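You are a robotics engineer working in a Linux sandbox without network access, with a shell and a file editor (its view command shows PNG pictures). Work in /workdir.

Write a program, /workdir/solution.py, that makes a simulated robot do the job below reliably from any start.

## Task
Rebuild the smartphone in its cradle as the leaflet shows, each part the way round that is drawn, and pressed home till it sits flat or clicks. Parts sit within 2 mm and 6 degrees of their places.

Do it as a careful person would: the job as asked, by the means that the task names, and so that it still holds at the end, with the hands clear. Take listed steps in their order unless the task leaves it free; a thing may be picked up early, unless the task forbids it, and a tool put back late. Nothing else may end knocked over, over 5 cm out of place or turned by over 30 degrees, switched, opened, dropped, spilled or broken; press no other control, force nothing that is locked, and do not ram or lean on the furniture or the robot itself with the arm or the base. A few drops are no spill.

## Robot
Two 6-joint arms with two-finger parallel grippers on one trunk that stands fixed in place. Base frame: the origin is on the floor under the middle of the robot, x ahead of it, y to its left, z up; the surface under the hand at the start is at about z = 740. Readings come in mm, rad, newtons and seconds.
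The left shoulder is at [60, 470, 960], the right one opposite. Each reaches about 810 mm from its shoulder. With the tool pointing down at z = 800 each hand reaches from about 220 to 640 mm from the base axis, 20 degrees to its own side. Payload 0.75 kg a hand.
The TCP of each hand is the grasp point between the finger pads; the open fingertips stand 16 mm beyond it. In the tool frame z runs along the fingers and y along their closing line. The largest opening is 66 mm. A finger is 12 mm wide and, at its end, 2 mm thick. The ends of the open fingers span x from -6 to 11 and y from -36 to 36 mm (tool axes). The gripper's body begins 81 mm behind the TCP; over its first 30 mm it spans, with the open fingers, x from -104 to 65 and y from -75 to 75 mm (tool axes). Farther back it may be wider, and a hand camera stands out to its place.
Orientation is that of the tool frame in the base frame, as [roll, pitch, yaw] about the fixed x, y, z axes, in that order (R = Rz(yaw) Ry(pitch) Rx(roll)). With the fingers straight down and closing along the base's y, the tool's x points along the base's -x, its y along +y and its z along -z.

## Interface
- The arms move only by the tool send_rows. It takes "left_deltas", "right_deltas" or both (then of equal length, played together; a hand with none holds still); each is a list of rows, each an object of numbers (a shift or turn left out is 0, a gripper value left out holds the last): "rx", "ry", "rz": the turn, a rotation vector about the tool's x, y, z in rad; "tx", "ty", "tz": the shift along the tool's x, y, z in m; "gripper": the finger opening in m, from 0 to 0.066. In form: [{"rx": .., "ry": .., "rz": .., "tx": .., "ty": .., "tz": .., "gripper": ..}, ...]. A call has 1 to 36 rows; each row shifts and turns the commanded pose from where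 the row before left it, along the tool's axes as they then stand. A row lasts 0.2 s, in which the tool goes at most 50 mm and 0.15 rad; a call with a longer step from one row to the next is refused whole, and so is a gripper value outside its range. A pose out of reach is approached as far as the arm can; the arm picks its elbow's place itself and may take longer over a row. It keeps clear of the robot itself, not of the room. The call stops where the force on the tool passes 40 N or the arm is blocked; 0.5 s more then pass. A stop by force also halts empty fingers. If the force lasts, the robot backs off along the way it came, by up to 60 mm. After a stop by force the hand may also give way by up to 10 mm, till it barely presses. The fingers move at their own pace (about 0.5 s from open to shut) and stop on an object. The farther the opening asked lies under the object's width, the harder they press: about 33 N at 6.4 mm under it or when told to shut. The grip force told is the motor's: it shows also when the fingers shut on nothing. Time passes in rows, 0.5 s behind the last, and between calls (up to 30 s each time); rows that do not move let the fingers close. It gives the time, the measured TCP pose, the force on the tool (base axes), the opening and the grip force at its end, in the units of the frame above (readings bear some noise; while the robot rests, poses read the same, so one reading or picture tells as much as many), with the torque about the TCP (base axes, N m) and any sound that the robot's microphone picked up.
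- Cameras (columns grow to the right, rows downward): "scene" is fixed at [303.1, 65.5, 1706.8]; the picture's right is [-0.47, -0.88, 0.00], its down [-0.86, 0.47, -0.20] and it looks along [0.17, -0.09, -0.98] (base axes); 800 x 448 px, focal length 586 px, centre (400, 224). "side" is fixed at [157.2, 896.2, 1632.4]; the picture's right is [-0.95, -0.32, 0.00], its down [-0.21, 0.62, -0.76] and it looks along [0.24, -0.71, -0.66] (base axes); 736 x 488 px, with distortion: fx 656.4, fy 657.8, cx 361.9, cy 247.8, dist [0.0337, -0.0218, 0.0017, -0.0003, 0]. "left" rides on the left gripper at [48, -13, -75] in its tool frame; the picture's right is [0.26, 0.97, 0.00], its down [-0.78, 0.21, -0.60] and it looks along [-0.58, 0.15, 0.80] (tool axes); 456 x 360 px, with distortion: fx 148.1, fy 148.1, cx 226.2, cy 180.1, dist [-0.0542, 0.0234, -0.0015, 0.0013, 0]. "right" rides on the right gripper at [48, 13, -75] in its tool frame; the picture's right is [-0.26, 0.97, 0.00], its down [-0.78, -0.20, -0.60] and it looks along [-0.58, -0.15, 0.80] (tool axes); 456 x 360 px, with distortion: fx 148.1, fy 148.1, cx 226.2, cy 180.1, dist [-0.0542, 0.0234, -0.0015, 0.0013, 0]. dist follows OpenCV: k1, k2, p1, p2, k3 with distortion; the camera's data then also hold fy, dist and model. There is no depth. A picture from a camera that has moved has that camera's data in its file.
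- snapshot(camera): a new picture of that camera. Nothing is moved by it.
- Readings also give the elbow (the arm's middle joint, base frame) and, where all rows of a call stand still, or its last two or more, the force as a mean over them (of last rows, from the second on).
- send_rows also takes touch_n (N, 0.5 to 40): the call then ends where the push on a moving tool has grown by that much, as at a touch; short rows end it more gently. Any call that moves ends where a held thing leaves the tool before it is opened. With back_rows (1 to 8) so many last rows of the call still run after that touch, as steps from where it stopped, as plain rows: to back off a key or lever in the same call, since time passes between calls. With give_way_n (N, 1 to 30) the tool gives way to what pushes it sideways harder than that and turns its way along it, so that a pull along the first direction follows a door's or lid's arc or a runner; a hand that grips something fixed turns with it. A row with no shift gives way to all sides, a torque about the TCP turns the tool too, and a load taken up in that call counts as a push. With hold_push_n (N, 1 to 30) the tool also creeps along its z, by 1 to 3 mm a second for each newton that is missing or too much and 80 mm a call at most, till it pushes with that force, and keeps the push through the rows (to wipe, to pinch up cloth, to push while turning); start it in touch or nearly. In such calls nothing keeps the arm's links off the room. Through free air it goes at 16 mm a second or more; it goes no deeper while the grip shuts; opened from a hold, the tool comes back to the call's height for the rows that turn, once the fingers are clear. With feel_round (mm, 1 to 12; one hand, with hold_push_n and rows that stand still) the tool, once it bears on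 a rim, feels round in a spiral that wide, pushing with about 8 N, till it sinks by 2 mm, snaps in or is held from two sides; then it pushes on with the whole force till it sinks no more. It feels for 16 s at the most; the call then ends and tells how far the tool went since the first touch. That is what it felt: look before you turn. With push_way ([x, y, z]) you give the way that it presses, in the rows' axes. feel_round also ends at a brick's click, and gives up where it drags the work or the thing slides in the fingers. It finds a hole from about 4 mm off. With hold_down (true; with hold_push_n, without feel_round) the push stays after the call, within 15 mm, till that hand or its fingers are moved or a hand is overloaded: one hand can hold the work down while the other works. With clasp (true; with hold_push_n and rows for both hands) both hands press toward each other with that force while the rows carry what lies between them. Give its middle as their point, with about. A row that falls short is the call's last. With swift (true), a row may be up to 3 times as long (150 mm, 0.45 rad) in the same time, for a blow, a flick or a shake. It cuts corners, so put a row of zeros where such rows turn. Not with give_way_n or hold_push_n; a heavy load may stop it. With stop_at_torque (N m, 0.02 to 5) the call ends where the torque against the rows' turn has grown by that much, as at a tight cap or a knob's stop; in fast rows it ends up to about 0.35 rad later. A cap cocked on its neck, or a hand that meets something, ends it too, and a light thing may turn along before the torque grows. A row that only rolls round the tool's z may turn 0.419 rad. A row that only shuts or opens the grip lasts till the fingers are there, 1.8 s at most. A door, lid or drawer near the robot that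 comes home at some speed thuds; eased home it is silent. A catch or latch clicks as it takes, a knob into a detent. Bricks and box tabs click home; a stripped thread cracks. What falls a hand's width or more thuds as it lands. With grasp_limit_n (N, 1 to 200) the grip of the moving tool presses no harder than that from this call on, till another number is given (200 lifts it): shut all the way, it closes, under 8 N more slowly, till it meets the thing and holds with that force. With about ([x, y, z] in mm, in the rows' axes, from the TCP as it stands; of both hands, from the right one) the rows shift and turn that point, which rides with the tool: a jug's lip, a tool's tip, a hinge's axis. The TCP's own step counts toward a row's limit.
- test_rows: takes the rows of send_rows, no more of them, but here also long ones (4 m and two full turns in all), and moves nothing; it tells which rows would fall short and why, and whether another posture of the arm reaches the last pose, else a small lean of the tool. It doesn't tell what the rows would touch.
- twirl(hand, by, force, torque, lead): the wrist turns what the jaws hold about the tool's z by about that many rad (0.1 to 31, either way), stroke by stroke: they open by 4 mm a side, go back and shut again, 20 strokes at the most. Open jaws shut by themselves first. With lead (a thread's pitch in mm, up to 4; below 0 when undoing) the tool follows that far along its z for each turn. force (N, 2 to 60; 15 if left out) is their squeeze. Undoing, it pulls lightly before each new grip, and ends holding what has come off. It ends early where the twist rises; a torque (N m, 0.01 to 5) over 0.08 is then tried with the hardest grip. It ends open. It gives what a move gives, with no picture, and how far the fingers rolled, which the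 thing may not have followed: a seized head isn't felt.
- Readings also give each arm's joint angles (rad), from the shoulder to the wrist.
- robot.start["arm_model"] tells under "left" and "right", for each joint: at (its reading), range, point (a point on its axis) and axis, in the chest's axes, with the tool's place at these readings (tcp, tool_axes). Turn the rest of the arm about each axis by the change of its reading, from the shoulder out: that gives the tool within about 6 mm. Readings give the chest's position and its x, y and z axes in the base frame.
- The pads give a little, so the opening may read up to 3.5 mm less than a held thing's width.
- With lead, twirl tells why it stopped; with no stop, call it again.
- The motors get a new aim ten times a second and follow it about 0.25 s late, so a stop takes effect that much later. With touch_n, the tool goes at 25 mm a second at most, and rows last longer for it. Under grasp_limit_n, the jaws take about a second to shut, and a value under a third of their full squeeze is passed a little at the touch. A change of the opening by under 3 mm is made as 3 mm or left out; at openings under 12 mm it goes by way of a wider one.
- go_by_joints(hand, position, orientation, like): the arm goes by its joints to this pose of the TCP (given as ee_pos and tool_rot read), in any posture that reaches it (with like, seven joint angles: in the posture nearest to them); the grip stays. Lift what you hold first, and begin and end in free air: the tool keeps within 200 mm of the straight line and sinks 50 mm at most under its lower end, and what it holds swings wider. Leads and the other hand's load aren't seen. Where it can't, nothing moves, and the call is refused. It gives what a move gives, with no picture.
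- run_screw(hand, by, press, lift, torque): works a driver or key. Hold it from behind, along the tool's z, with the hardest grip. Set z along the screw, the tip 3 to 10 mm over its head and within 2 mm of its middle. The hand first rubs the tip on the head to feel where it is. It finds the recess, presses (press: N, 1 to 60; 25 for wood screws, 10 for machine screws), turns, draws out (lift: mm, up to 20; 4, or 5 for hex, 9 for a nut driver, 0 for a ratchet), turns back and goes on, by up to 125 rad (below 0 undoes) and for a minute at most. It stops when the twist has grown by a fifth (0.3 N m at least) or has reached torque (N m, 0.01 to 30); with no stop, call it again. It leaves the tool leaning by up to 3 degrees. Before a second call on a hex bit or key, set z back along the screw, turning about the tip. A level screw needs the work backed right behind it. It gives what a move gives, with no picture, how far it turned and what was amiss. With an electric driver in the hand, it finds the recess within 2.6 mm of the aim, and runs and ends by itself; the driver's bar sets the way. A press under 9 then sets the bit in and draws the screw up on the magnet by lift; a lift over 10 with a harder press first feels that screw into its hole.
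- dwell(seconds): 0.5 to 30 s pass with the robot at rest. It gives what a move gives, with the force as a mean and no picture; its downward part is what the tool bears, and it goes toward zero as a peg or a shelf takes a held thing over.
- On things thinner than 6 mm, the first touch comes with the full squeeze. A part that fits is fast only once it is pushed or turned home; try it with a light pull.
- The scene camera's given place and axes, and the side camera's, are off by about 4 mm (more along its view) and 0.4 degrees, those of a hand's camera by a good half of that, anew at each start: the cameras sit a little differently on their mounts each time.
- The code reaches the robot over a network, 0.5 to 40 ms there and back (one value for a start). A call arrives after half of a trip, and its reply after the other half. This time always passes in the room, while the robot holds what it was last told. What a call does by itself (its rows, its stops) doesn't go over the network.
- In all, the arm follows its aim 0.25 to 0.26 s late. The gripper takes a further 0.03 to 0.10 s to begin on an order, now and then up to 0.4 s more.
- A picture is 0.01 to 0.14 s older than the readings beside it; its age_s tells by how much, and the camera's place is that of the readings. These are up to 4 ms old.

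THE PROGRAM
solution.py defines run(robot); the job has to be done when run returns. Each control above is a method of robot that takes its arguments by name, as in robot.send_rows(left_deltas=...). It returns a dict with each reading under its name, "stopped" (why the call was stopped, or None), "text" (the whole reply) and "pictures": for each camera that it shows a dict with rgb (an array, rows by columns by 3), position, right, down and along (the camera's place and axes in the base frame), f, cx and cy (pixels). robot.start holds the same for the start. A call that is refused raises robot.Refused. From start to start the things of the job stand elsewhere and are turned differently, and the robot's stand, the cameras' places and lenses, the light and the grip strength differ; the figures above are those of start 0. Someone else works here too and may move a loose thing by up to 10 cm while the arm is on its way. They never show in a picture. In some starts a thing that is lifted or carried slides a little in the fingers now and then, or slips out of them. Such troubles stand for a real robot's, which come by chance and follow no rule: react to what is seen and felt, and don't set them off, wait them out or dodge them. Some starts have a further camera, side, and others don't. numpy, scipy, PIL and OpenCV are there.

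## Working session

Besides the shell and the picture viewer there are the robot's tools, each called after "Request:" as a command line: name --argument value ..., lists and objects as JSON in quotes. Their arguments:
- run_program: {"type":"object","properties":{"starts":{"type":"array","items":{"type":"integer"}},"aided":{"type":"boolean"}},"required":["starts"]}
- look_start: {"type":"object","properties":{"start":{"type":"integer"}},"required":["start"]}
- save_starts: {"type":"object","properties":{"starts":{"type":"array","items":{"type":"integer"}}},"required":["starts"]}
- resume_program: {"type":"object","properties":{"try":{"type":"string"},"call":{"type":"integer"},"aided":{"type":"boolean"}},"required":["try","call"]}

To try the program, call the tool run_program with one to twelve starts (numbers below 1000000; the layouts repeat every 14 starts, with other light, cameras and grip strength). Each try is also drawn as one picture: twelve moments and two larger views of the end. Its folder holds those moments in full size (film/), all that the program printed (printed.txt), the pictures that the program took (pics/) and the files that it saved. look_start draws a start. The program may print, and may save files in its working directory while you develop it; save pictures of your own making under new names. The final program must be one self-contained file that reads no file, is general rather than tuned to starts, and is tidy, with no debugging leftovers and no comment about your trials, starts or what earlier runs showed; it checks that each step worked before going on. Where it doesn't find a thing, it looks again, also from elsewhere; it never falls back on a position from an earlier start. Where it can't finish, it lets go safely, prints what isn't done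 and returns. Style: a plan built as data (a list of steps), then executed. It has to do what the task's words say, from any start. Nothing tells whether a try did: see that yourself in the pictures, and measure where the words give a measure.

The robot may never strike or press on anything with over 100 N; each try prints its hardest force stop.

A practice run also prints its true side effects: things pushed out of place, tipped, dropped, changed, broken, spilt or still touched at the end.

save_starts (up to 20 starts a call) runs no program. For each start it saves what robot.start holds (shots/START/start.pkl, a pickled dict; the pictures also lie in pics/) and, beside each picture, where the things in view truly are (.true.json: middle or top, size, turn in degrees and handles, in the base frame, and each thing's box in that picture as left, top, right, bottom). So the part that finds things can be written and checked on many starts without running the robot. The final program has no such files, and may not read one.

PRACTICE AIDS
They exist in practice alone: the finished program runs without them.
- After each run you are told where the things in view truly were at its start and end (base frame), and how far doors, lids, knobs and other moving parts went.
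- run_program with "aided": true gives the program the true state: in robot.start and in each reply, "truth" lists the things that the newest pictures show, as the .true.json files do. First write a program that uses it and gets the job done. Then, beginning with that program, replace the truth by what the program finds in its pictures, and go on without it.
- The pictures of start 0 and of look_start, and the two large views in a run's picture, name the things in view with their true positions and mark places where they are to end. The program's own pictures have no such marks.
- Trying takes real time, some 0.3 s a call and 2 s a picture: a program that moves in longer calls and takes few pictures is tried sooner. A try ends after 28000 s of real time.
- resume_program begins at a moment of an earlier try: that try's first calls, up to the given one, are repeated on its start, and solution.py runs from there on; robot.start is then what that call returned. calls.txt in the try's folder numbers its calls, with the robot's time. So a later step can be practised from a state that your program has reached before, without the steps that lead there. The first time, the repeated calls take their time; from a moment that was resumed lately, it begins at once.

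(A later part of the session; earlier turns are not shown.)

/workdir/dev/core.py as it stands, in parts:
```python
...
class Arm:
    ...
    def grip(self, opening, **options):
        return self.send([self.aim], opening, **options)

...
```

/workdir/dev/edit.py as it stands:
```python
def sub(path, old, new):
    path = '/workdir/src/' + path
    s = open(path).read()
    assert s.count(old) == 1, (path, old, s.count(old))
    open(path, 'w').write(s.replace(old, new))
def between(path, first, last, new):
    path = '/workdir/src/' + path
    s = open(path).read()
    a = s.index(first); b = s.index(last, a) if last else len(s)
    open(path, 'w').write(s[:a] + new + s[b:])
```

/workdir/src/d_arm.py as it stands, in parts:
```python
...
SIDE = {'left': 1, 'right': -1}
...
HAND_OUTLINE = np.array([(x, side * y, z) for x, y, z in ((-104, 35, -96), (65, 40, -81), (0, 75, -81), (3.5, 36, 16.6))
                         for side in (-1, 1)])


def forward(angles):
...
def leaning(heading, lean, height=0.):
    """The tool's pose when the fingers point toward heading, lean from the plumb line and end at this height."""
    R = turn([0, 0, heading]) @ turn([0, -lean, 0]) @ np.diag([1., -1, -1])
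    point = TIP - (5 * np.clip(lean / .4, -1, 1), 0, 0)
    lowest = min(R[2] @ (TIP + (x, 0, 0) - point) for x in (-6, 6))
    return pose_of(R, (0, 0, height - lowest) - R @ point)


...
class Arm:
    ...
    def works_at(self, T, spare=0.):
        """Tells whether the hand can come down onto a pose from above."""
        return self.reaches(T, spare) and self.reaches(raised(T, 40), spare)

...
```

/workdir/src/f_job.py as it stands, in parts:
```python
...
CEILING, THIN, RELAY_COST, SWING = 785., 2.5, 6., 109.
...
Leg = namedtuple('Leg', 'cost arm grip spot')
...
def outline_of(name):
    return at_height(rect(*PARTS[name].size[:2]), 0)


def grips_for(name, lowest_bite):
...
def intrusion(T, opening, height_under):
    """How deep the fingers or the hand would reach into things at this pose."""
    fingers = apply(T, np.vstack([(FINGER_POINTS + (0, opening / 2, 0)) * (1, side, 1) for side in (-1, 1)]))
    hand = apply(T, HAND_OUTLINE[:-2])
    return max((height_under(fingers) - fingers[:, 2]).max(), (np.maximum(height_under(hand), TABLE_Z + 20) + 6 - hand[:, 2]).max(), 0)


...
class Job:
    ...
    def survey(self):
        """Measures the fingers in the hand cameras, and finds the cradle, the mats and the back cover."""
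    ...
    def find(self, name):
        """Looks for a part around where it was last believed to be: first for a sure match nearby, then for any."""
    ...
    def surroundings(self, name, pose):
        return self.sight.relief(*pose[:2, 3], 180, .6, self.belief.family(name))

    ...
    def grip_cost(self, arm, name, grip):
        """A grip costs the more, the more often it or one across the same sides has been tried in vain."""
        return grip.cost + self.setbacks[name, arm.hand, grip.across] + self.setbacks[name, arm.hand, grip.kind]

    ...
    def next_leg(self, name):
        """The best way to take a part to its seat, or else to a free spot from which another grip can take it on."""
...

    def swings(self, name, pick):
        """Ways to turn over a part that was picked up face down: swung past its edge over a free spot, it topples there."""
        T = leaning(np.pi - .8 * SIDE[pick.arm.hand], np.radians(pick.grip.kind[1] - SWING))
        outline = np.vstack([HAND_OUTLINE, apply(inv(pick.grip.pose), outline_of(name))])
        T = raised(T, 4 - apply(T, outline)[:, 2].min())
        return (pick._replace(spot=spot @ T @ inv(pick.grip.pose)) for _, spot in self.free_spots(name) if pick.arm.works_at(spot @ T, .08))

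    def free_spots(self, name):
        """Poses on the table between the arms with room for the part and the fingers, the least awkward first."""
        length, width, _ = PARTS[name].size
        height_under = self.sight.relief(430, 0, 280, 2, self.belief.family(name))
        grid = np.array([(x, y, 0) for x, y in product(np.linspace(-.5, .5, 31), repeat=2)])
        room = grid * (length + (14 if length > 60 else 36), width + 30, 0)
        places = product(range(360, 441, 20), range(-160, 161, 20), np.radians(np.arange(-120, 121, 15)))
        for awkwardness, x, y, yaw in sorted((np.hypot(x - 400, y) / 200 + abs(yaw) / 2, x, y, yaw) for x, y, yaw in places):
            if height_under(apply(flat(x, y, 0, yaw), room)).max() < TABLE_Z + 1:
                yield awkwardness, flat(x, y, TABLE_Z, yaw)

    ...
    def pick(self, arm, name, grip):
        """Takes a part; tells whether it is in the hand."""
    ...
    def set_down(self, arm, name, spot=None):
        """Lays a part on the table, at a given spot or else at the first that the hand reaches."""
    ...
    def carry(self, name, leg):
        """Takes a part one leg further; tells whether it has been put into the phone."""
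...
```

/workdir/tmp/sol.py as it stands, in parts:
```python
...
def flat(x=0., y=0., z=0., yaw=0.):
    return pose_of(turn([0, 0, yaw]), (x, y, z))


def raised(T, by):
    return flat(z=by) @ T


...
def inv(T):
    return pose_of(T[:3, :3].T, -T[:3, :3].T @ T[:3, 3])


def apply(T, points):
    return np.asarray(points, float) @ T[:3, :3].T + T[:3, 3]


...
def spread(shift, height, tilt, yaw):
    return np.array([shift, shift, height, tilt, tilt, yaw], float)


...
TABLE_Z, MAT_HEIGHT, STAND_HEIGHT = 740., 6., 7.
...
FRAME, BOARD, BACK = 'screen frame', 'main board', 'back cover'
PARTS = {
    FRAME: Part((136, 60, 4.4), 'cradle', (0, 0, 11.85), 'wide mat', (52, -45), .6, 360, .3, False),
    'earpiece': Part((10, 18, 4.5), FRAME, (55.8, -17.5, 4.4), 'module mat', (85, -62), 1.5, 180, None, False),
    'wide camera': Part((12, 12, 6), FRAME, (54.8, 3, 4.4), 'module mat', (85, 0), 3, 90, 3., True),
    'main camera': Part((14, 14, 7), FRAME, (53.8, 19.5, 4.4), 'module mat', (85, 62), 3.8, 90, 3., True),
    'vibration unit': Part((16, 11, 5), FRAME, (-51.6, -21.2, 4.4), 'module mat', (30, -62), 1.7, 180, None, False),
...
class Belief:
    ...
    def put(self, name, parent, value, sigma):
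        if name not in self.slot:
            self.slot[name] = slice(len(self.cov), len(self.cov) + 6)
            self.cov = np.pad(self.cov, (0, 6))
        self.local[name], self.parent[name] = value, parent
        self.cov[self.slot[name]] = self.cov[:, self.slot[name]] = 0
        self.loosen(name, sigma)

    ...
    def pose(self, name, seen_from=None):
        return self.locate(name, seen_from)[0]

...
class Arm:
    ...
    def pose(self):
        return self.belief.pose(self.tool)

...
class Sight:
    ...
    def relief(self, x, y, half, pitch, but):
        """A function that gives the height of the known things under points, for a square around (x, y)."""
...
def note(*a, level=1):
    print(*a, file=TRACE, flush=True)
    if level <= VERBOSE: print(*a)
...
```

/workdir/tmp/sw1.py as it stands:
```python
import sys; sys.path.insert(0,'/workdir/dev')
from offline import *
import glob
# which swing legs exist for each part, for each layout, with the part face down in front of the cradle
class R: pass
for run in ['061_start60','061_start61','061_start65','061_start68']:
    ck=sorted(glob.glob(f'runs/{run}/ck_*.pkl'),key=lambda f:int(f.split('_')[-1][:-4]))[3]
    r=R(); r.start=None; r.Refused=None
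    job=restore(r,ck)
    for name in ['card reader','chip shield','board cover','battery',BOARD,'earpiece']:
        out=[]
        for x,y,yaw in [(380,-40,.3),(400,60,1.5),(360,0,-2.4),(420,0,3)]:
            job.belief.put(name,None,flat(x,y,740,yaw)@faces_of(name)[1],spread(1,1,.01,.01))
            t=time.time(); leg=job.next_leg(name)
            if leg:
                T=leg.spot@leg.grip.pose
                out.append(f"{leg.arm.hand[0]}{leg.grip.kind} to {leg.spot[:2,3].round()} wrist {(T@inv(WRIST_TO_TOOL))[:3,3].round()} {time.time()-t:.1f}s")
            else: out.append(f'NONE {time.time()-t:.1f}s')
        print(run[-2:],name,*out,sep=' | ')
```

```bash
cd /workdir && cat > tmp/ed.py <<'EOF'
from edit import *
between('f_job.py', "    def swings(self, name, pick):", "    def free_spots", '''    def swings(self, name, pick):
        """Ways to turn over a part that was picked up face down: swung past its edge over a free spot, it topples there."""
        T = leaning(np.pi - 1.7 * SIDE[pick.arm.hand], np.radians(pick.grip.kind[1] - SWING))
        T = raised(T, 4 - apply(T, np.vstack([HAND_OUTLINE, apply(inv(pick.grip.pose), outline_of(name))]))[:, 2].min())
        height_under = self.sight.relief(430, 0, 280, 2, [name])
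        for _, spot in self.free_spots(name):
            if pick.arm.works_at(spot @ T, .08) and height_under(apply(spot @ T, HAND_BACK)).max() < TABLE_Z + 1:
                yield pick._replace(spot=spot @ T @ inv(pick.grip.pose))

''')
sub('d_arm.py', """                         for side in (-1, 1)])
""", """                         for side in (-1, 1)])
HAND_BACK = np.array(list(product([65], range(-45, 46, 9), (-70, -81, -92))))
""")
EOF
PYTHONPATH=dev python3 tmp/ed.py && python3 tmp/sw1.py | cut -c1-250
```

```text
60 | card reader | l(3, 36) to [400. -41.] wrist [426. 163. 841.] 0.1s | l(2, 36) to [400. -41.] wrist [426. 163. 841.] 0.1s | l(0, 36) to [400. -41.] wrist [426. 163. 841.] 0.1s | l(1, 36) to [400. -41.] wrist [426. 163. 841.] 0.1s
60 | chip shield | l(3, 36) to [400. -41.] wrist [426. 163. 841.] 0.1s | l(2, 36) to [400. -41.] wrist [426. 163. 841.] 0.1s | l(0, 36) to [400. -41.] wrist [426. 163. 841.] 0.1s | l(1, 36) to [400. -41.] wrist [426. 163. 841.] 0.1s
60 | board cover | r(0, 36) to [360.  22.] wrist [ 386. -183.  841.] 0.1s | l(2, 36) to [360. -42.] wrist [386. 163. 841.] 0.1s | l(0, 36) to [360. -42.] wrist [386. 163. 841.] 0.1s | l(2, 36) to [360. -42.] wrist [386. 163. 841.] 0.1s
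60 | battery | r(0, 44) to [360.  42.] wrist [ 385. -151.  861.] 0.3s | r(0, 44) to [360.  42.] wrist [ 385. -151.  861.] 0.5s | r(2, 44) to [360.  42.] wrist [ 385. -151.  861.] 0.3s | r(2, 44) to [360.  42.] wrist [ 385. -151.  861.] 0.5s
60 | main board | r(0, 36) to [360.  42.] wrist [ 386. -163.  841.] 0.1s | r(0, 36) to [360.  42.] wrist [ 386. -163.  841.] 0.3s | r(2, 36) to [360.  42.] wrist [ 386. -163.  841.] 0.3s | r(2, 36) to [360.  42.] wrist [ 386. -163.  841.] 0.3s
60 | earpiece | l(3, 36) to [360. -41.] wrist [386. 163. 841.] 0.1s | l(2, 36) to [360. -41.] wrist [386. 163. 841.] 0.1s | l(0, 36) to [360. -41.] wrist [386. 163. 841.] 0.1s | l(1, 44) to [360. -42.] wrist [385. 151. 853.] 0.1s
61 | card reader | l(3, 36) to [400. -61.] wrist [426. 143. 841.] 0.1s | l(2, 36) to [400. -61.] wrist [426. 143. 841.] 0.1s | l(0, 36) to [400. -61.] wrist [426. 143. 841.] 0.1s | l(1, 36) to [400. -61.] wrist [426. 143. 841.] 0.1s
61 | chip shield | l(3, 36) to [400. -61.] wrist [426. 143. 841.] 0.1s | l(2, 36) to [400. -61.] wrist [426. 143. 841.] 0.1s | l(0, 36) to [400. -61.] wrist [426. 143. 841.] 0.1s | l(1, 36) to [400. -61.] wrist [426. 143. 841.] 0.1s
61 | board cover | r(0, 36) to [360.   2.] wrist [ 386. -203.  841.] 0.1s | l(2, 36) to [400. -62.] wrist [426. 143. 841.] 0.1s | l(0, 36) to [400. -62.] wrist [426. 143. 841.] 0.1s | l(2, 36) to [400. -62.] wrist [426. 143. 841.] 0.1s
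61 | battery | r(0, 44) to [359. -38.] wrist [ 433. -218.  861.] 0.3s | r(0, 44) to [359. -38.] wrist [ 433. -218.  861.] 0.5s | r(2, 44) to [359. -38.] wrist [ 433. -218.  861.] 0.3s | r(2, 44) to [359. -38.] wrist [ 433. -218.  861.] 0.5s
61 | main board | r(0, 36) to [359. -38.] wrist [ 438. -229.  841.] 0.1s | r(0, 36) to [359. -38.] wrist [ 438. -229.  841.] 0.3s | r(2, 36) to [359. -38.] wrist [ 438. -229.  841.] 0.3s | r(2, 36) to [359. -38.] wrist [ 438. -229.  841.] 0.3s
61 | earpiece | l(3, 36) to [400. -61.] wrist [426. 143. 841.] 0.1s | l(2, 36) to [400. -61.] wrist [426. 143. 841.] 0.1s | l(0, 36) to [400. -61.] wrist [426. 143. 841.] 0.1s | l(1, 44) to [400. -62.] wrist [425. 131. 853.] 0.1s
65 | card reader | l(3, 44) to [380.  38.] wrist [405. 231. 853.] 0.1s | l(2, 36) to [380.  39.] wrist [406. 243. 841.] 0.1s | r(3, 36) to [360. 121.] wrist [386. -83. 841.] 0.1s | l(1, 44) to [380.  38.] wrist [405. 231. 853.] 0.1s
65 | chip shield | l(3, 44) to [380.  38.] wrist [405. 231. 853.] 0.1s | l(2, 36) to [380.  39.] wrist [406. 243. 841.] 0.1s | r(2, 44) to [400. 142.] wrist [375. -51. 853.] 0.4s | l(1, 44) to [380.  38.] wrist [405. 231. 853.] 0.1s
65 | board cover | l(3, 44) to [360.  36.] wrist [385. 231. 860.] 0.5s | l(2, 36) to [360.  38.] wrist [386. 243. 841.] 0.1s | l(0, 44) to [360.  36.] wrist [385. 231. 853.] 0.3s | l(2, 44) to [360.  36.] wrist [385. 231. 853.] 0.1s
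65 | battery | NONE 1.2s | NONE 1.5s | NONE 1.1s | NONE 1.7s
65 | main board | l(3, 44) to [360.  37.] wrist [385. 231. 859.] 0.5s | l(2, 36) to [360.  38.] wrist [386. 243. 841.] 0.1s | l(0, 44) to [360.  37.] wrist [385. 231. 853.] 0.3s | l(2, 44) to [360.  37.] wrist [385. 231. 853.] 0.1s
65 | earpiece | l(3, 44) to [360.  38.] wrist [385. 231. 853.] 0.1s | l(2, 36) to [360.  39.] wrist [386. 243. 841.] 0.1s | l(0, 36) to [360.  39.] wrist [386. 243. 841.] 0.1s | l(1, 44) to [360.  38.] wrist [385. 231. 853.] 0.1s
68 | card reader | l(3, 44) to [400.  18.] wrist [425. 211. 853.] 0.1s | l(2, 36) to [400.  19.] wrist [426. 223. 841.] 0.1s | l(0, 36) to [400.  19.] wrist [426. 223. 841.] 0.1s | l(1, 36) to [400.  19.] wrist [426. 223. 841.] 0.1s
68 | chip shield | l(3, 44) to [380.  18.] wrist [405. 211. 853.] 0.1s | l(2, 36) to [380.  19.] wrist [406. 223. 841.] 0.1s | l(0, 36) to [380.  19.] wrist [406. 223. 841.] 0.1s | l(1, 36) to [380.  19.] wrist [406. 223. 841.] 0.1s
68 | board cover | r(0, 44) to [360. 144.] wrist [385. -51. 853.] 0.1s | l(2, 36) to [380.  38.] wrist [406. 243. 841.] 0.1s | r(2, 44) to [360. 144.] wrist [385. -51. 853.] 0.1s | l(2, 44) to [380.  36.] wrist [405. 231. 853.] 0.1s
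68 | battery | l(3, 44) to [360.  38.] wrist [385. 231. 860.] 0.1s | l(2, 44) to [360.  38.] wrist [385. 231. 861.] 0.1s | r(2, 44) to [380. 142.] wrist [355. -51. 861.] 0.1s | l(1, 44) to [360.  38.] wrist [385. 231. 860.] 0.1s
68 | main board | r(0, 44) to [380. 163.] wrist [355. -31. 853.] 0.1s | l(2, 36) to [360.  38.] wrist [386. 243. 841.] 0.1s | r(2, 44) to [380. 163.] wrist [355. -31. 853.] 0.1s | l(2, 44) to [360.  37.] wrist [385. 231. 853.] 0.1s
68 | earpiece | l(3, 44) to [360.  -2.] wrist [385. 191. 853.] 0.1s | l(2, 36) to [360.  -1.] wrist [386. 203. 841.] 0.1s | l(0, 36) to [360.  -1.] wrist [386. 203. 841.] 0.1s | l(1, 44) to [360.  -2.] wrist [385. 191. 853.] 0.1s
```

```bash
cd /workdir && cat > tmp/ed.py <<'EOF'
from edit import *
sub('f_job.py', "T = raised(T, 4 - apply(T, np.vstack([HAND_OUTLINE,", "T = raised(T, 7 - apply(T, np.vstack([HAND_OUTLINE,")
EOF
PYTHONPATH=dev python3 tmp/ed.py && cat > tmp/x4.py <<'EOF'
def turn_leg(job, name):
    here = job.belief.pose(name); height_under = job.surroundings(name, here)
    if here[2, 2] < 0: return job.next_leg(name)
    grips = [g for g in grips_for(name, .1) if g.kind[1] > 30]
    def pick_cost(arm, grip):
        T = here @ grip.pose
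        return 2 * intrusion(T, min(grip.across + 4, 66), height_under) if arm.works_at(T, .015) else np.inf
    picks = sorted((Leg(job.grip_cost(arm, name, g) + pick_cost(arm, g) / 8 - g.kind[1], arm, g, None) for arm, g in product(job.arms, grips)), key=lambda l: l.cost)
    return next((leg for pick in picks if pick.cost < np.inf for leg in job.swings(name, pick)), None)
def experiment(job):
    job.survey()
    for name in NAMES:
        for i in range(4):
            leg = turn_leg(job, name)
            if leg is None: note('NO LEG', name, level=-1); break
            before = job.belief.pose(name)[2, 2]
            job.carry(name, leg)
            try: job.find(name)
            except Unfinished: note('NOT FOUND', level=-1); i = 9
            t = [t for t in job.robot.truth if t['name'].replace('flat ', '').startswith(name)]
            note('TURN', name, leg.arm.hand, leg.grip.kind, 'before %.0f after %.0f' % (before, job.belief.pose(name)[2, 2]), job.belief.pose(name)[:2, 3].round(), [(a['centre'], a['tilt']) for a in t], level=-1)
            if i == 9: break
            if before < 0 and job.belief.pose(name)[2, 2] > 0: break
        # put it back on its stand, out of the way
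        part = PARTS[name]
        stand = job.belief.pose(part.mat) @ flat(*part.stand, STAND_HEIGHT)
        here = job.belief.pose(name)
        if here[2, 2] > 0:
            for arm, g in sorted(product(job.arms, grips_for(name, .1)), key=lambda c: c[1].cost):
                if arm.works_at(here @ g.pose, .02) and arm.works_at(stand @ g.pose, .02):
                    if job.pick(arm, name, g):
                        job.set_down(arm, name, stand); job.belief.put(name, part.mat, flat(*part.stand, STAND_HEIGHT), spread(2, .3, .01, .05))
                    break
NAMES = ['card reader', 'chip shield', 'board cover', 'speaker cover', BOARD]
EOF
python3 build.py debug exp=tmp/x4.py v=-1
```

```text
(no output)
```

Request:
run_program --starts '[60,65]' --aided true

```text
start 60: the program ran to its end; ended at 835 s after 382 calls; force stops 0; side effects: none; picture: runs/064_start60/film.png
truly, at the start (base frame, mm): screen frame middle [570.0, 149.0, 756.0], turned -84.0 degrees; earpiece middle [553.0, -305.0, 755.0], turned -104.0 degrees; loudspeaker middle [530.0, -172.0, 756.0], turned -104.0 degrees; vibration unit middle [500.0, -292.0, 756.0], turned -104.0 degrees; main board middle [434.0, 136.0, 755.0], turned -84.0 degrees; flat battery pack middle [425.0, 225.0, 756.0], turned -84.0 degrees; main camera middle [583.0, -185.0, 756.0], turned -104.0 degrees; wide camera middle [568.0, -245.0, 756.0], turned -104.0 degrees; charging socket block middle [515.0, -232.0, 756.0], turned -104.0 degrees; chip shield middle [470.0, -184.0, 754.0], turned -104.0 degrees; card reader middle [453.0, -252.0, 754.0], turned -104.0 degrees; board cover middle [417.0, -161.0, 754.0], turned -104.0 degrees; speaker cover middle [395.0, -248.0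, 754.0], turned -104.0 degrees; back cover middle [534.0, 320.0, 748.0], turned 64.0 degrees; wide parts mat middle [514.0, 189.0, 746.0], turned -84.0 degrees; module mat middle [486.0, -224.0, 746.0], turned -104.0 degrees
truly, at the end (base frame, mm): screen frame middle [571.0, 148.0, 756.0], turned -84.0 degrees; earpiece middle [553.0, -304.0, 755.0], turned -104.0 degrees; loudspeaker middle [530.0, -171.0, 756.0], turned -104.0 degrees; vibration unit middle [500.0, -291.0, 756.0], turned -104.0 degrees; main board middle [395.0, -34.0, 742.0], turned -6.0 degrees; flat battery pack middle [425.0, 224.0, 756.0], turned -84.0 degrees; main camera middle [583.0, -185.0, 756.0], turned -104.0 degrees; wide camera middle [568.0, -244.0, 756.0], turned -104.0 degrees; charging socket block middle [515.0, -231.0, 756.0], turned -104.0 degrees; chip shield middle [469.0, -184.0, 754.0], turned -104.0 degrees; card reader middle [453.0, -251.0, 754.0], turned 76.0 degrees; board cover middle [421.0, -160.0, 754.0], turned -110.0 degrees; speaker cover middle [397.0, 18.0, 741.0], turned -171.0 degrees; back cover middle [535.0, 319.0, 748.0], turned 65.0 degrees; module mat middle [486.0, -224.0, 746.0], turned -104.0 degrees; wide parts mat middle [515.0, 188.0, 746.0], turned -84.0 degrees
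TURN card reader right (1, 44) before 1 after -1 [400.  30.] [([395.0, 24.0, 741.0], 180)]
TURN card reader left (2, 36) before -1 after -1 [402.  -7.] [([397.0, -15.0, 741.0], 180)]
TURN card reader right (0, 44) before -1 after 1 [400.  33.] [([395.0, 26.0, 741.0], 0)]
TURN chip shield right (0, 44) before 1 after -1 [398.  30.] [([394.0, 23.0, 741.0], 180)]
TURN chip shield left (3, 44) before -1 after 1 [403. -26.] [([399.0, -34.0, 741.0], 0)]
TURN board cover right (0, 44) before 1 after -1 [401.  24.] [([397.0, 18.0, 741.0], 180)]
TURN board cover right (0, 44) before -1 after 1 [400.  26.] [([397.0, 20.0, 741.0], 0)]
TURN speaker cover right (0, 44) before 1 after -1 [402.  24.] [([398.0, 18.0, 741.0], 180)]
TURN speaker cover left (2, 44) before -1 after -1 [463. -24.] [([397.0, 18.0, 741.0], 180)]
TURN speaker cover right (2, 44) before -1 after -1 [462.  24.] [([397.0, 18.0, 741.0], 180)]
TURN speaker cover right (2, 44) before -1 after -1 [521.  24.] [([397.0, 18.0, 741.0], 180)]
TURN main board left (0, 44) before 1 after -1 [400. -27.] [([397.0, -34.0, 742.0], 180)]
TURN main board left (2, 44) before -1 after -1 [400. -28.] [([397.0, -34.0, 742.0], 180)]
TURN main board right (2, 44) before -1 after -1 [401. -28.] [([397.0, -34.0, 742.0], 180)]
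TURN main board left (0, 44) before -1 after -1 [400. -27.] [([395.0, -34.0, 742.0], 180)]
END calls 382 pictures 67 cpu 94

start 65: the program ran to its end; ended at 645 s after 296 calls; force stops 0; side effects: none; picture: runs/064_start65/film.png
truly, at the start (base frame, mm): screen frame middle [531.0, 227.0, 756.0], turned -88.0 degrees; earpiece middle [579.0, -154.0, 755.0], turned -87.0 degrees; loudspeaker middle [518.0, -33.0, 756.0], turned -87.0 degrees; vibration unit middle [524.0, -157.0, 756.0], turned -87.0 degrees; main board middle [394.0, 222.0, 755.0], turned -88.0 degrees; flat battery pack middle [391.0, 312.0, 756.0], turned -88.0 degrees; main camera middle [573.0, -30.0, 756.0], turned -87.0 degrees; wide camera middle [576.0, -92.0, 756.0], turned -87.0 degrees; charging socket block middle [521.0, -95.0, 756.0], turned -87.0 degrees; chip shield middle [464.0, -63.0, 754.0], turned -87.0 degrees; card reader middle [468.0, -133.0, 754.0], turned -87.0 degrees; board cover middle [407.0, -56.0, 754.0], turned -87.0 degrees; speaker cover middle [412.0, -146.0, 754.0], turned -87.0 degrees; back cover middle [514.0, 391.0, 749.0], turned -15.0 degrees; module mat middle [491.0, -96.0, 746.0], turned -87.0 degrees; wide plug middle [354.0, -408.0, 744.0], turned -90.0 degrees
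truly, at the end (base frame, mm): screen frame middle [532.0, 226.0, 756.0], turned -88.0 degrees; earpiece middle [579.0, -154.0, 755.0], turned -87.0 degrees; loudspeaker middle [518.0, -33.0, 756.0], turned -87.0 degrees; vibration unit middle [525.0, -157.0, 756.0], turned -87.0 degrees; main board middle [361.0, 45.0, 742.0], turned 173.0 degrees; flat battery pack middle [391.0, 310.0, 756.0], turned -88.0 degrees; main camera middle [573.0, -30.0, 756.0], turned -87.0 degrees; wide camera middle [576.0, -92.0, 756.0], turned -87.0 degrees; charging socket block middle [521.0, -95.0, 756.0], turned -87.0 degrees; chip shield middle [464.0, -62.0, 754.0], turned -87.0 degrees; card reader middle [469.0, -131.0, 754.0], turned -87.0 degrees; board cover middle [371.0, 102.0, 741.0], turned -172.0 degrees; speaker cover middle [413.0, -147.0, 754.0], turned -87.0 degrees; back cover middle [513.0, 390.0, 749.0], turned -16.0 degrees; wide plug middle [354.0, -408.0, 744.0], turned -90.0 degrees; module mat middle [491.0, -96.0, 746.0], turned -87.0 degrees
TURN card reader right (1, 44) before 1 after -1 [360. 109.] [([358.0, 106.0, 741.0], 180)]
TURN card reader left (1, 44) before -1 after 1 [380.  51.] [([378.0, 47.0, 741.0], 0)]
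TURN chip shield right (0, 44) before 1 after -1 [361. 110.] [([360.0, 106.0, 741.0], 180)]
TURN chip shield left (1, 44) before -1 after 1 [382.  51.] [([381.0, 46.0, 741.0], 0)]
TURN board cover left (0, 44) before 1 after -1 [362.  53.] [([362.0, 49.0, 741.0], 180)]
TURN board cover right (2, 44) before -1 after 1 [362. 106.] [([362.0, 101.0, 741.0], 0)]
NO LEG speaker cover
TURN main board left (2, 44) before 1 after -1 [360.  50.] [([361.0, 45.0, 742.0], 180)]
TURN main board left (2, 44) before -1 after -1 [358.  51.] [([361.0, 45.0, 742.0], 180)]
TURN main board left (2, 36) before -1 after -1 [358.  51.] [([361.0, 45.0, 742.0], 180)]
TURN main board left (2, 36) before -1 after -1 [357.  51.] [([361.0, 45.0, 742.0], 180)]
END calls 296 pictures 52 cpu 59
```

```bash
cd /workdir && awk '/LEG speaker cover/{c++} c>=1' runs/064_start60/trace.txt | grep -vE "^   run|rough" | cut -c1-190 | head -120
```

```text
LEG speaker cover right cost -38.4 heading 0 lean 44 to [399.36  44.94  -0.95]
  picture 41 t=502.7
   see r module mat      like 0.91 sup 0.78 shift [-0.12  0.39 -0.34] [-1.  1. -0.] chi 1.1 blur 0.67
   ends speaker cover [1.71 2.49]
   see r speaker cover   like 0.97 sup 0.87 shift [-0.12  0.3  -0.11] [-0. -0. -1.] chi 0.8 blur 0.68
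   OFFSET speaker cover [-160.63 -377.42  -10.24   -0.16    0.88 -343.02]
  picture 42 t=505.0
   see r module mat      like 0.89 sup 0.72 shift [-0.12  0.21 -0.15] [-1.  1. -1.] chi 1.3 blur 0.70
   see r speaker cover   like 0.97 sup 0.85 shift [-0.03 -0.05 -0.16] [-0.  0. -1.] chi 1.0 blur 0.70
   OFFSET speaker cover [-160.67 -377.49  -10.3    -0.52    1.28 -343.99]
   at [-0.11  0.53 -0.15] opening 66
   shut [-0.66 -0.43 -0.37] width 54.1 of 55
CK 250 held speaker cover t=513 truth [397.0, -246.0, 784.0] yaw -105.0 tilt 2 [782.0, 786.0]
  picture 43 t=519.8
   see r cradle          like 0.88 sup 0.71 shift [ 0.17 -0.26  0.31] [-3. -2.  7.] chi 2.4 blur 0.70
   see r speaker cover   like 0.98 sup 0.83 shift [0.73 0.06 0.55] [-16. -19.   6.] chi 1.5 blur 0.81
   OFFSET speaker cover [ -131.48   -90.14    15.04  1409.94  1461.05 -1012.18]
   room 10
  picture 44 t=534.6
   see l cradle          like 0.96 sup 0.87 shift [-0.19  0.33 -0.02] [ 4. -1.  2.] chi 1.2 blur 0.68
   candidate speaker cover [402.45  24.74 740.01] 98.0 0.9999999999999998 0.93 0.60 1.30 view 1.00
   candidate speaker cover [402.45  24.74 741.51] 98.0 -0.9999999999999998 0.98 0.84 1.81 view 1.00
   candidate speaker cover [395.29  23.84 740.01] 98.0 0.9999999999999998 0.93 0.60 1.29 view 1.00
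   candidate speaker cover [395.29  23.84 741.51] 98.0 -0.9999999999999998 0.73 0.60 1.33 view 1.00
   candidate speaker cover [409.61  25.63 740.01] 98.0 0.9999999999999998 0.93 0.60 1.29 view 1.00
   candidate speaker cover [409.61  25.63 741.51] 98.0 -0.9999999999999998 0.96 0.81 1.78 view 1.00
   candidate speaker cover [388.13  22.05 740.01] 98.0 0.9999999999999998 0.67 0.40 0.84 view 1.00
   candidate speaker cover [388.13  22.05 741.51] 98.0 -0.9999999999999998 0.73 0.51 1.24 view 1.00
   candidate speaker cover [523.97  23.44 746.24] -180.0 1.0 0.95 0.79 1.74 view 1.00
   candidate speaker cover [523.97  23.44 747.74] -180.0 -1.0 0.77 0.56 1.33 view 0.93
   candidate speaker cover [416.78  26.53 740.01] 98.0 0.9999999999999998 0.00 0.00 0.00 view 0.00
   candidate speaker cover [416.78  26.53 741.51] 98.0 -0.9999999999999998 0.98 0.84 1.81 view 1.00
   candidate speaker cover [461.96  23.42 746.17] 173.0 1.0 0.62 0.44 0.88 view 0.76
   candidate speaker cover [461.96  23.42 747.67] 173.0 -1.0 0.89 0.73 1.61 view 0.71
   candidate speaker cover [300.39  61.44 740.01] -180.0 1.0 0.80 0.44 1.03 view 0.56
   candidate speaker cover [300.39  61.44 741.51] -180.0 -1.0 0.90 0.80 1.69 view 0.45
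   see l speaker cover   like 0.98 sup 0.84 shift [-0.69 -0.71  1.41] [ -1.  54. -33.] chi 1.3 blur 0.64
   see l speaker cover   like 0.69 sup 0.50 shift [-0.27 -0.12 -0.11] [ 3. -6.  7.] chi 0.3 blur 0.55
FOUND speaker cover [ 401.82   23.74  740.23 -115.14 -135.57   -2.63]
TURN speaker cover right (0, 44) before 1 after -1 [402.  24.] [([398.0, 18.0, 741.0], 180)]
LEG speaker cover left cost -36.6 heading -180 lean -44 to [399.54 -43.53   1.24]
  picture 45 t=549.1
   see l cradle          like 0.97 sup 0.85 shift [-0.02 -1.73 -0.42] [ 5.  6. -3.] chi 2.9 blur 0.55
   ends speaker cover [1.25 1.87]
   see l speaker cover   like 0.98 sup 0.90 shift [ 0.35 -0.18 -0.99] [ 30. -26.  -3.] chi 1.8 blur 0.55
   OFFSET speaker cover [ -131.43  -113.65   -21.6  -2122.37 -2265.03    12.05]
  picture 46 t=553.1
   see l cradle          like 0.94 sup 0.79 shift [ 0.06 -0.09 -0.02] [-1.  1. -1.] chi 0.5 blur 0.55
   see l speaker cover   like 0.95 sup 0.86 shift [ 0.06 -0.2  -0.52] [-5.  5. -2.] chi 1.8 blur 0.56
   OFFSET speaker cover [ -131.54  -113.62   -21.24 -2121.31 -2266.76     1.63]
   at [-0.51 -0.   -1.16] opening 66
   shut [-1.43 -0.62 -0.74] width 50.2 of 55
  picture 47 t=577.9
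   see l cradle          like 0.97 sup 0.88 shift [-0.11 -0.23 -0.25] [ 3. -1.  1.] chi 1.3 blur 0.55
   candidate speaker cover [399.42  24.44 740.01] 100.0 1.0 0.72 0.47 0.97 view 1.00
   candidate speaker cover [399.42  24.44 741.51] 100.0 -1.0 0.80 0.63 1.42 view 1.00
   candidate speaker cover [406.48  25.33 740.01] 100.0 1.0 0.78 0.51 1.07 view 1.00
   candidate speaker cover [406.48  25.33 741.51] 100.0 -1.0 0.80 0.63 1.43 view 1.00
   candidate speaker cover [392.37  23.56 740.01] 100.0 1.0 0.74 0.48 1.00 view 1.00
   candidate speaker cover [392.37  23.56 741.51] 100.0 -1.0 0.82 0.64 1.46 view 1.00
   candidate speaker cover [413.53  26.21 740.01] 100.0 1.0 0.85 0.57 1.21 view 1.00
   candidate speaker cover [413.53  26.21 741.51] 100.0 -1.0 0.80 0.63 1.43 view 1.00
   candidate speaker cover [525.07  23.29 746.26] 175.0 0.9999999999999999 0.95 0.81 1.75 view 0.83
   candidate speaker cover [525.07  23.29 747.76] 175.0 -0.9999999999999999 0.40 0.27 0.68 view 1.00
   candidate speaker cover [460.67 -20.83 746.17] 175.0 0.9999999999999999 0.82 0.41 0.97 view 0.76
   candidate speaker cover [460.67 -20.83 747.67] 175.0 -0.9999999999999999 0.92 0.74 1.65 view 0.72
   candidate speaker cover [385.31  21.8  740.01] 100.0 1.0 0.89 0.60 1.27 view 1.00
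   candidate speaker cover [385.31  21.8  741.51] 100.0 -1.0 0.81 0.63 1.44 view 1.00
   candidate speaker cover [462.36  23.29 746.19] 175.0 0.9999999999999999 0.66 0.47 0.96 view 0.77
   candidate speaker cover [462.36  23.29 747.69] 175.0 -0.9999999999999999 0.90 0.74 1.64 view 0.71
   see l speaker cover   like 0.92 sup 0.74 shift [-2.09  0.51  1.71] [-23.  18. -69.] chi 1.1 blur 0.57
   see l speaker cover   like 0.88 sup 0.71 shift [-0.24 -3.69 -0.5 ] [ -8.   4. -27.] chi 1.9 blur 0.59
FOUND speaker cover [ 462.68  -24.23  746.39    0.09 -178.77   -2.94]
TURN speaker cover left (2, 44) before -1 after -1 [463. -24.] [([397.0, 18.0, 741.0], 180)]
LEG speaker cover right cost -36.9 heading -180 lean -44 to [399.54  43.53  -1.24]
  picture 48 t=587.8
   see r cradle          like 0.95 sup 0.81 shift [1.08 0.01 0.13] [ 4.  8. -3.] chi 3.2 blur 0.84
   ends speaker cover [0.33 1.14]
   see r speaker cover   like 0.61 sup 0.53 shift [ 2.37  3.39 -4.87] [-73.  14. -37.] chi 3.1 blur 0.76
   see r speaker cover   like 0.35 sup 0.48 shift [ 3.6   3.42 -2.31] [-33. -23. -46.] chi 1.6 blur 0.76
   OFFSET speaker cover [  -75.11  -167.68   -16.44  -156.11 -3117.49   -53.72]
  picture 49 t=590.7
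   see r cradle          like 0.95 sup 0.85 shift [0.   0.16 0.18] [-3.  1.  0.] chi 1.4 blur 0.76
   candidate speaker cover [399.75  24.49 740.01] 98.0 1.0 0.93 0.65 1.34 view 1.00
   candidate speaker cover [399.75  24.49 741.51] 98.0 -1.0 0.82 0.69 1.51 view 1.00
   candidate speaker cover [407.07  25.41 740.01] 98.0 1.0 0.72 0.46 0.93 view 1.00
   candidate speaker cover [407.07  25.41 741.51] 98.0 -1.0 0.68 0.43 1.11 view 1.00
   candidate speaker cover [392.42  23.58 740.01] 98.0 1.0 0.93 0.65 1.34 view 1.00
   candidate speaker cover [392.42  23.58 741.51] 98.0 -1.0 0.69 0.48 1.17 view 1.00
   candidate speaker cover [399.75  24.49 740.01] -97.0 1.0 0.93 0.65 1.35 view 1.00
   candidate speaker cover [399.75  24.49 741.51] -97.0 -1.0 0.77 0.64 1.40 view 1.00
   candidate speaker cover [414.39  26.33 740.01] 98.0 1.0 0.61 0.41 0.96 view 1.00
   candidate speaker cover [414.39  26.33 741.51] 98.0 -1.0 0.64 0.52 1.14 view 1.00
   candidate speaker cover [385.1   21.75 740.01] 98.0 1.0 0.92 0.64 1.34 view 1.00
   candidate speaker cover [385.1   21.75 741.51] 98.0 -1.0 0.70 0.46 1.16 view 1.00
   candidate speaker cover [550.06  15.1  746.31] -105.0 1.0 0.91 0.21 0.88 view 1.00
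   candidate speaker cover [550.06  15.1  747.81] -105.0 -1.0 0.98 0.48 1.46 view 0.97
   candidate speaker cover [580.02 -11.35 746.32] -165.0 1.0 0.13 0.08 -0.00 view 0.66
   candidate speaker cover [580.02 -11.35 747.82] -165.0 -1.0 0.19 0.14 0.16 view 0.60
   see r speaker cover   like 0.82 sup 0.69 shift [-0.03 -0.28  0.31] [  6.  26. -28.] chi 0.6 blur 0.71
   see r speaker cover   like 0.98 sup 0.88 shift [0.04 0.06 0.91] [-18. -21.  -5.] chi 0.9 blur 0.63
FOUND speaker cover [399.54  24.49 740.31 116.2  137.17   1.11]
  picture 50 t=596.0
   see r cradle          like 0.97 sup 0.89 shift [0.03 0.94 0.33] [ 5. -7.  0.] chi 2.8 blur 0.55
   candidate speaker cover [399.    24.51 740.01] 99.0 1.0 0.63 0.41 0.95 view 1.00
   candidate speaker cover [399.    24.51 741.51] 99.0 -1.0 0.79 0.61 1.40 view 1.00
   candidate speaker cover [406.36  25.43 740.01] 99.0 1.0 0.56 0.37 0.93 view 1.00
   candidate speaker cover [406.36  25.43 741.51] 99.0 -1.0 0.78 0.61 1.39 view 1.00
   candidate speaker cover [391.63  22.67 740.01] 99.0 1.0 0.69 0.43 0.97 view 1.00
   candidate speaker cover [391.63  22.67 741.51] 99.0 -1.0 0.80 0.61 1.41 view 1.00
   candidate speaker cover [460.27 -21.17 746.2 ] 174.0 0.9999999999999994 0.69 0.42 0.80 view 0.76
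   candidate speaker cover [460.27 -21.17 747.7 ] 174.0 -0.9999999999999994 0.83 0.75 1.57 view 0.70
   candidate speaker cover [413.72  26.35 740.01] 99.0 1.0 0.95 0.65 1.37 view 1.00
   candidate speaker cover [413.72  26.35 741.51] 99.0 -1.0 0.77 0.60 1.37 view 1.00
   candidate speaker cover [462.04  24.06 746.21] 174.0 0.9999999999999994 0.86 0.55 1.11 view 0.76
   candidate speaker cover [462.04  24.06 747.71] 174.0 -0.9999999999999994 0.91 0.75 1.66 view 0.80
   candidate speaker cover [384.27  21.75 740.01] 99.0 1.0 0.67 0.42 0.95 view 1.00
   candidate speaker cover [384.27  21.75 741.51] 99.0 -1.0 0.78 0.60 1.38 view 1.00
   candidate speaker cover [524.95  24.05 746.27] 174.0 0.9999999999999994 0.66 0.30 0.93 view 1.00
   candidate speaker cover [524.95  24.05 747.77] 174.0 -0.9999999999999994 0.94 0.65 1.59 view 0.90
```

```bash
cd /workdir && awk '/LEG main board/{c++} c>=2' runs/064_start65/trace.txt | grep -vE "rough" | cut -c1-190 | head -50
```

```text
LEG main board left cost -37.3 heading -180 lean -44 to [359.57  36.66   1.24]
   run t=515.2 miss [ 1.8   1.36 -2.11] [13.16 -5.75 10.8 ] F [-4.8  3.6  3.3] sag [ 1.  1.  3. -2.  1.  4.] q [-0.73  0.66  1.79 -1.3   0.63 -1.01]
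  picture 43 t=515.2
   see l cradle          like 0.00 sup 0.00 shift [0. 0. 0.] [0. 0. 0.] chi 0.0 blur 1.18
   ends main board [0.83 1.53 1.6 ]
   see l main board      like 0.84 sup 0.76 shift [ 0.22 -0.57 -0.82] [  1. -57.  -2.] chi 2.0 blur 1.18
   OFFSET main board [-206.01 -174.84   -8.97 2348.75 2013.97   -1.2 ]
   run t=517.4 miss [-0.99 -1.12  0.19] [ 0.84 -3.3  -0.44] F [-5.1  3.8  4.4] sag [ 0.  0.  3. -1. -2.  4.] q [-0.7   0.71  1.8  -1.45  0.65 -0.84]
  picture 44 t=517.4
   see l cradle          like 0.89 sup 0.75 shift [ 0.43 -1.76  0.83] [-0. -4. -9.] chi 2.2 blur 1.19
   see l main board      like 0.76 sup 0.68 shift [ 0.57 -0.08  0.05] [ 13. -37.   1.] chi 2.5 blur 1.33
   OFFSET main board [-206.   -174.65   -9.31 2342.33 2013.15  -66.84]
   run t=520.1 miss [-0.55  0.47  0.23] [-4.19  3.47 -0.77] F [-4.5  3.4  3.4] sag [ 0.  0.  3. -2. -0.  2.] q [-0.69  0.73  1.8  -1.49  0.68 -0.81]
   run t=521.9 miss [-1.37 -0.17 -5.06] [ 1.85 -1.33 -5.92] F [-9.6  7.9 15.5] sag [-0.  0.  1. -1. -0.  0.] q [-0.69  0.73  1.8  -1.5   0.69 -0.8 ]
   run t=523.7 miss [-1.72  1.56 -5.01] [  5.48  -3.44 -11.34] F [-9.3  7.2 17.9] sag [-1.  1.  0.  1. -1. -2.] q [-0.69  0.73  1.79 -1.51  0.69 -0.8 ]
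   run t=525.4 miss [-1.9   0.97 -5.23] [ 7.48  5.48 -4.65] F [-8.7  7.4 20.2] sag [-1.  1. -1.  2.  1. -3.] q [-0.69  0.73  1.8  -1.51  0.69 -0.79]
   run t=527.2 miss [-2.3   1.27 -5.23] [ 7.36  4.86 -4.88] F [-7.8  6.1 18.7] sag [-2.  1. -2.  4.  2. -4.] q [-0.69  0.73  1.79 -1.5   0.69 -0.79]
   run t=528.9 miss [-2.72  1.37 -5.43] [ 6.91  2.96 -7.6 ] F [-10.3   8.6  23.8] sag [-2.  1. -3.  5.  3. -6.] q [-0.69  0.73  1.79 -1.51  0.69 -0.79]
   run t=530.7 miss [-2.68  1.76 -5.23] [ 7.23  4.24 -4.06] F [-10.3   9.8  24.9] sag [-3.  2. -4.  7.  3. -7.] q [-0.69  0.74  1.79 -1.51  0.69 -0.79]
   run t=532.5 miss [-2.92  1.96 -5.04] [ 8.52  9.98 -3.7 ] F [-8.9  8.3 23. ] sag [-3.  2. -5.  9.  5. -7.] q [-0.69  0.74  1.79 -1.51  0.69 -0.78]
   run t=534.2 miss [-3.28  2.19 -5.37] [ 8.84  1.93 -5.71] F [-9.2  7.1 26.1] sag [-4.  2. -6. 10.  5. -9.] q [-0.69  0.74  1.79 -1.5   0.69 -0.8 ]
   run t=536.0 miss [-3.52  2.43 -4.5 ] [ 4.07  7.8  -4.84] F [-9.4  7.  25.9] sag [ -5.   3.  -7.  11.   7. -10.] q [-0.69  0.74  1.79 -1.5   0.68 -0.8 ]
   run t=537.7 miss [-2.07  2.58 -4.18] [ 3.29 17.46  3.96] F [-9.9  6.5 24.6] sag [-5.  3. -8. 12. 10. -9.] q [-0.7   0.74  1.79 -1.5   0.68 -0.78]
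   run t=539.5 miss [-2.03  2.42 -4.84] [6.46 9.24 1.19] F [-9.2  8.4 25.9] sag [-5.  4. -9. 14. 12. -9.] q [-0.69  0.74  1.79 -1.5   0.69 -0.79]
   run t=541.2 miss [-2.3   2.46 -5.38] [ 9.86  6.45 -5.52] F [-7.2  6.6 26.8] sag [ -6.   4. -10.  16.  14. -10.] q [-0.69  0.74  1.79 -1.51  0.69 -0.79]
   shut [-2.3   2.46 -5.38] width 65.9 of 53
   run t=554.5 miss [ 4.46 -4.89 14.53] [-25.6  -10.66  18.12] F [-2.9  7.   1.6] sag [-2. -0.  4. -8.  4. -0.] q [-1.12  0.68  1.56  0.79  0.81  1.55]
  picture 45 t=554.5
   see l cradle          like 0.95 sup 0.85 shift [-0.08 -0.73 -0.2 ] [-8. -2. -2.] chi 1.7 blur 1.33
   candidate main board [360.42  50.   740.01] -97.0 1.0 0.83 0.52 1.19 view 1.00
   candidate main board [360.42  50.   742.01] -97.0 -1.0 0.91 0.86 1.78 view 1.00
   candidate main board [358.72  50.   740.01] 83.0 1.0 0.82 0.49 1.07 view 1.00
   candidate main board [358.72  50.   742.01] 83.0 -1.0 0.91 0.86 1.78 view 1.00
   candidate main board [358.72  43.17 740.01] -120.0 1.0 0.83 0.52 1.18 view 1.00
   candidate main board [358.72  43.17 742.01] -120.0 -1.0 0.91 0.86 1.78 view 1.00
   candidate main board [361.27  56.82 740.01] -75.0 1.0 0.83 0.52 1.18 view 1.00
   candidate main board [361.27  56.82 742.01] -75.0 -1.0 0.91 0.86 1.78 view 1.00
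   candidate main board [367.24  49.14 740.01] -97.0 1.0 0.83 0.52 1.18 view 1.00
   candidate main board [367.24  49.14 742.01] -97.0 -1.0 0.91 0.86 1.78 view 1.00
   candidate main board [351.89  50.85 740.01] 83.0 1.0 0.82 0.50 1.07 view 1.00
   candidate main board [351.89  50.85 742.01] 83.0 -1.0 0.91 0.86 1.78 view 1.00
   candidate main board [345.07  51.7  740.01] 83.0 1.0 0.82 0.50 1.07 view 1.00
   candidate main board [345.07  51.7  742.01] 83.0 -1.0 0.91 0.86 1.78 view 1.00
   candidate main board [374.06  48.29 740.01] -97.0 1.0 0.83 0.52 1.18 view 1.00
   candidate main board [374.06  48.29 742.01] -97.0 -1.0 0.91 0.86 1.78 view 1.00
   see l main board      like 0.91 sup 0.86 shift [ 0.4  14.69 -5.05] [-38. -21. -14.] chi 4.1 blur 1.23
   see l main board      like 0.91 sup 0.86 shift [ 0.07 -0.04 -1.03] [-39. -10.  -3.] chi 1.1 blur 1.30
FOUND main board [358.38  50.52 747.97 130.55 117.37   2.48]
TURN main board left (2, 44) before -1 after -1 [358.  51.] [([361.0, 45.0, 742.0], 180)]
LEG main board left cost -34.0 heading -180 lean -36 to [359.75  38.05   1.24]
```

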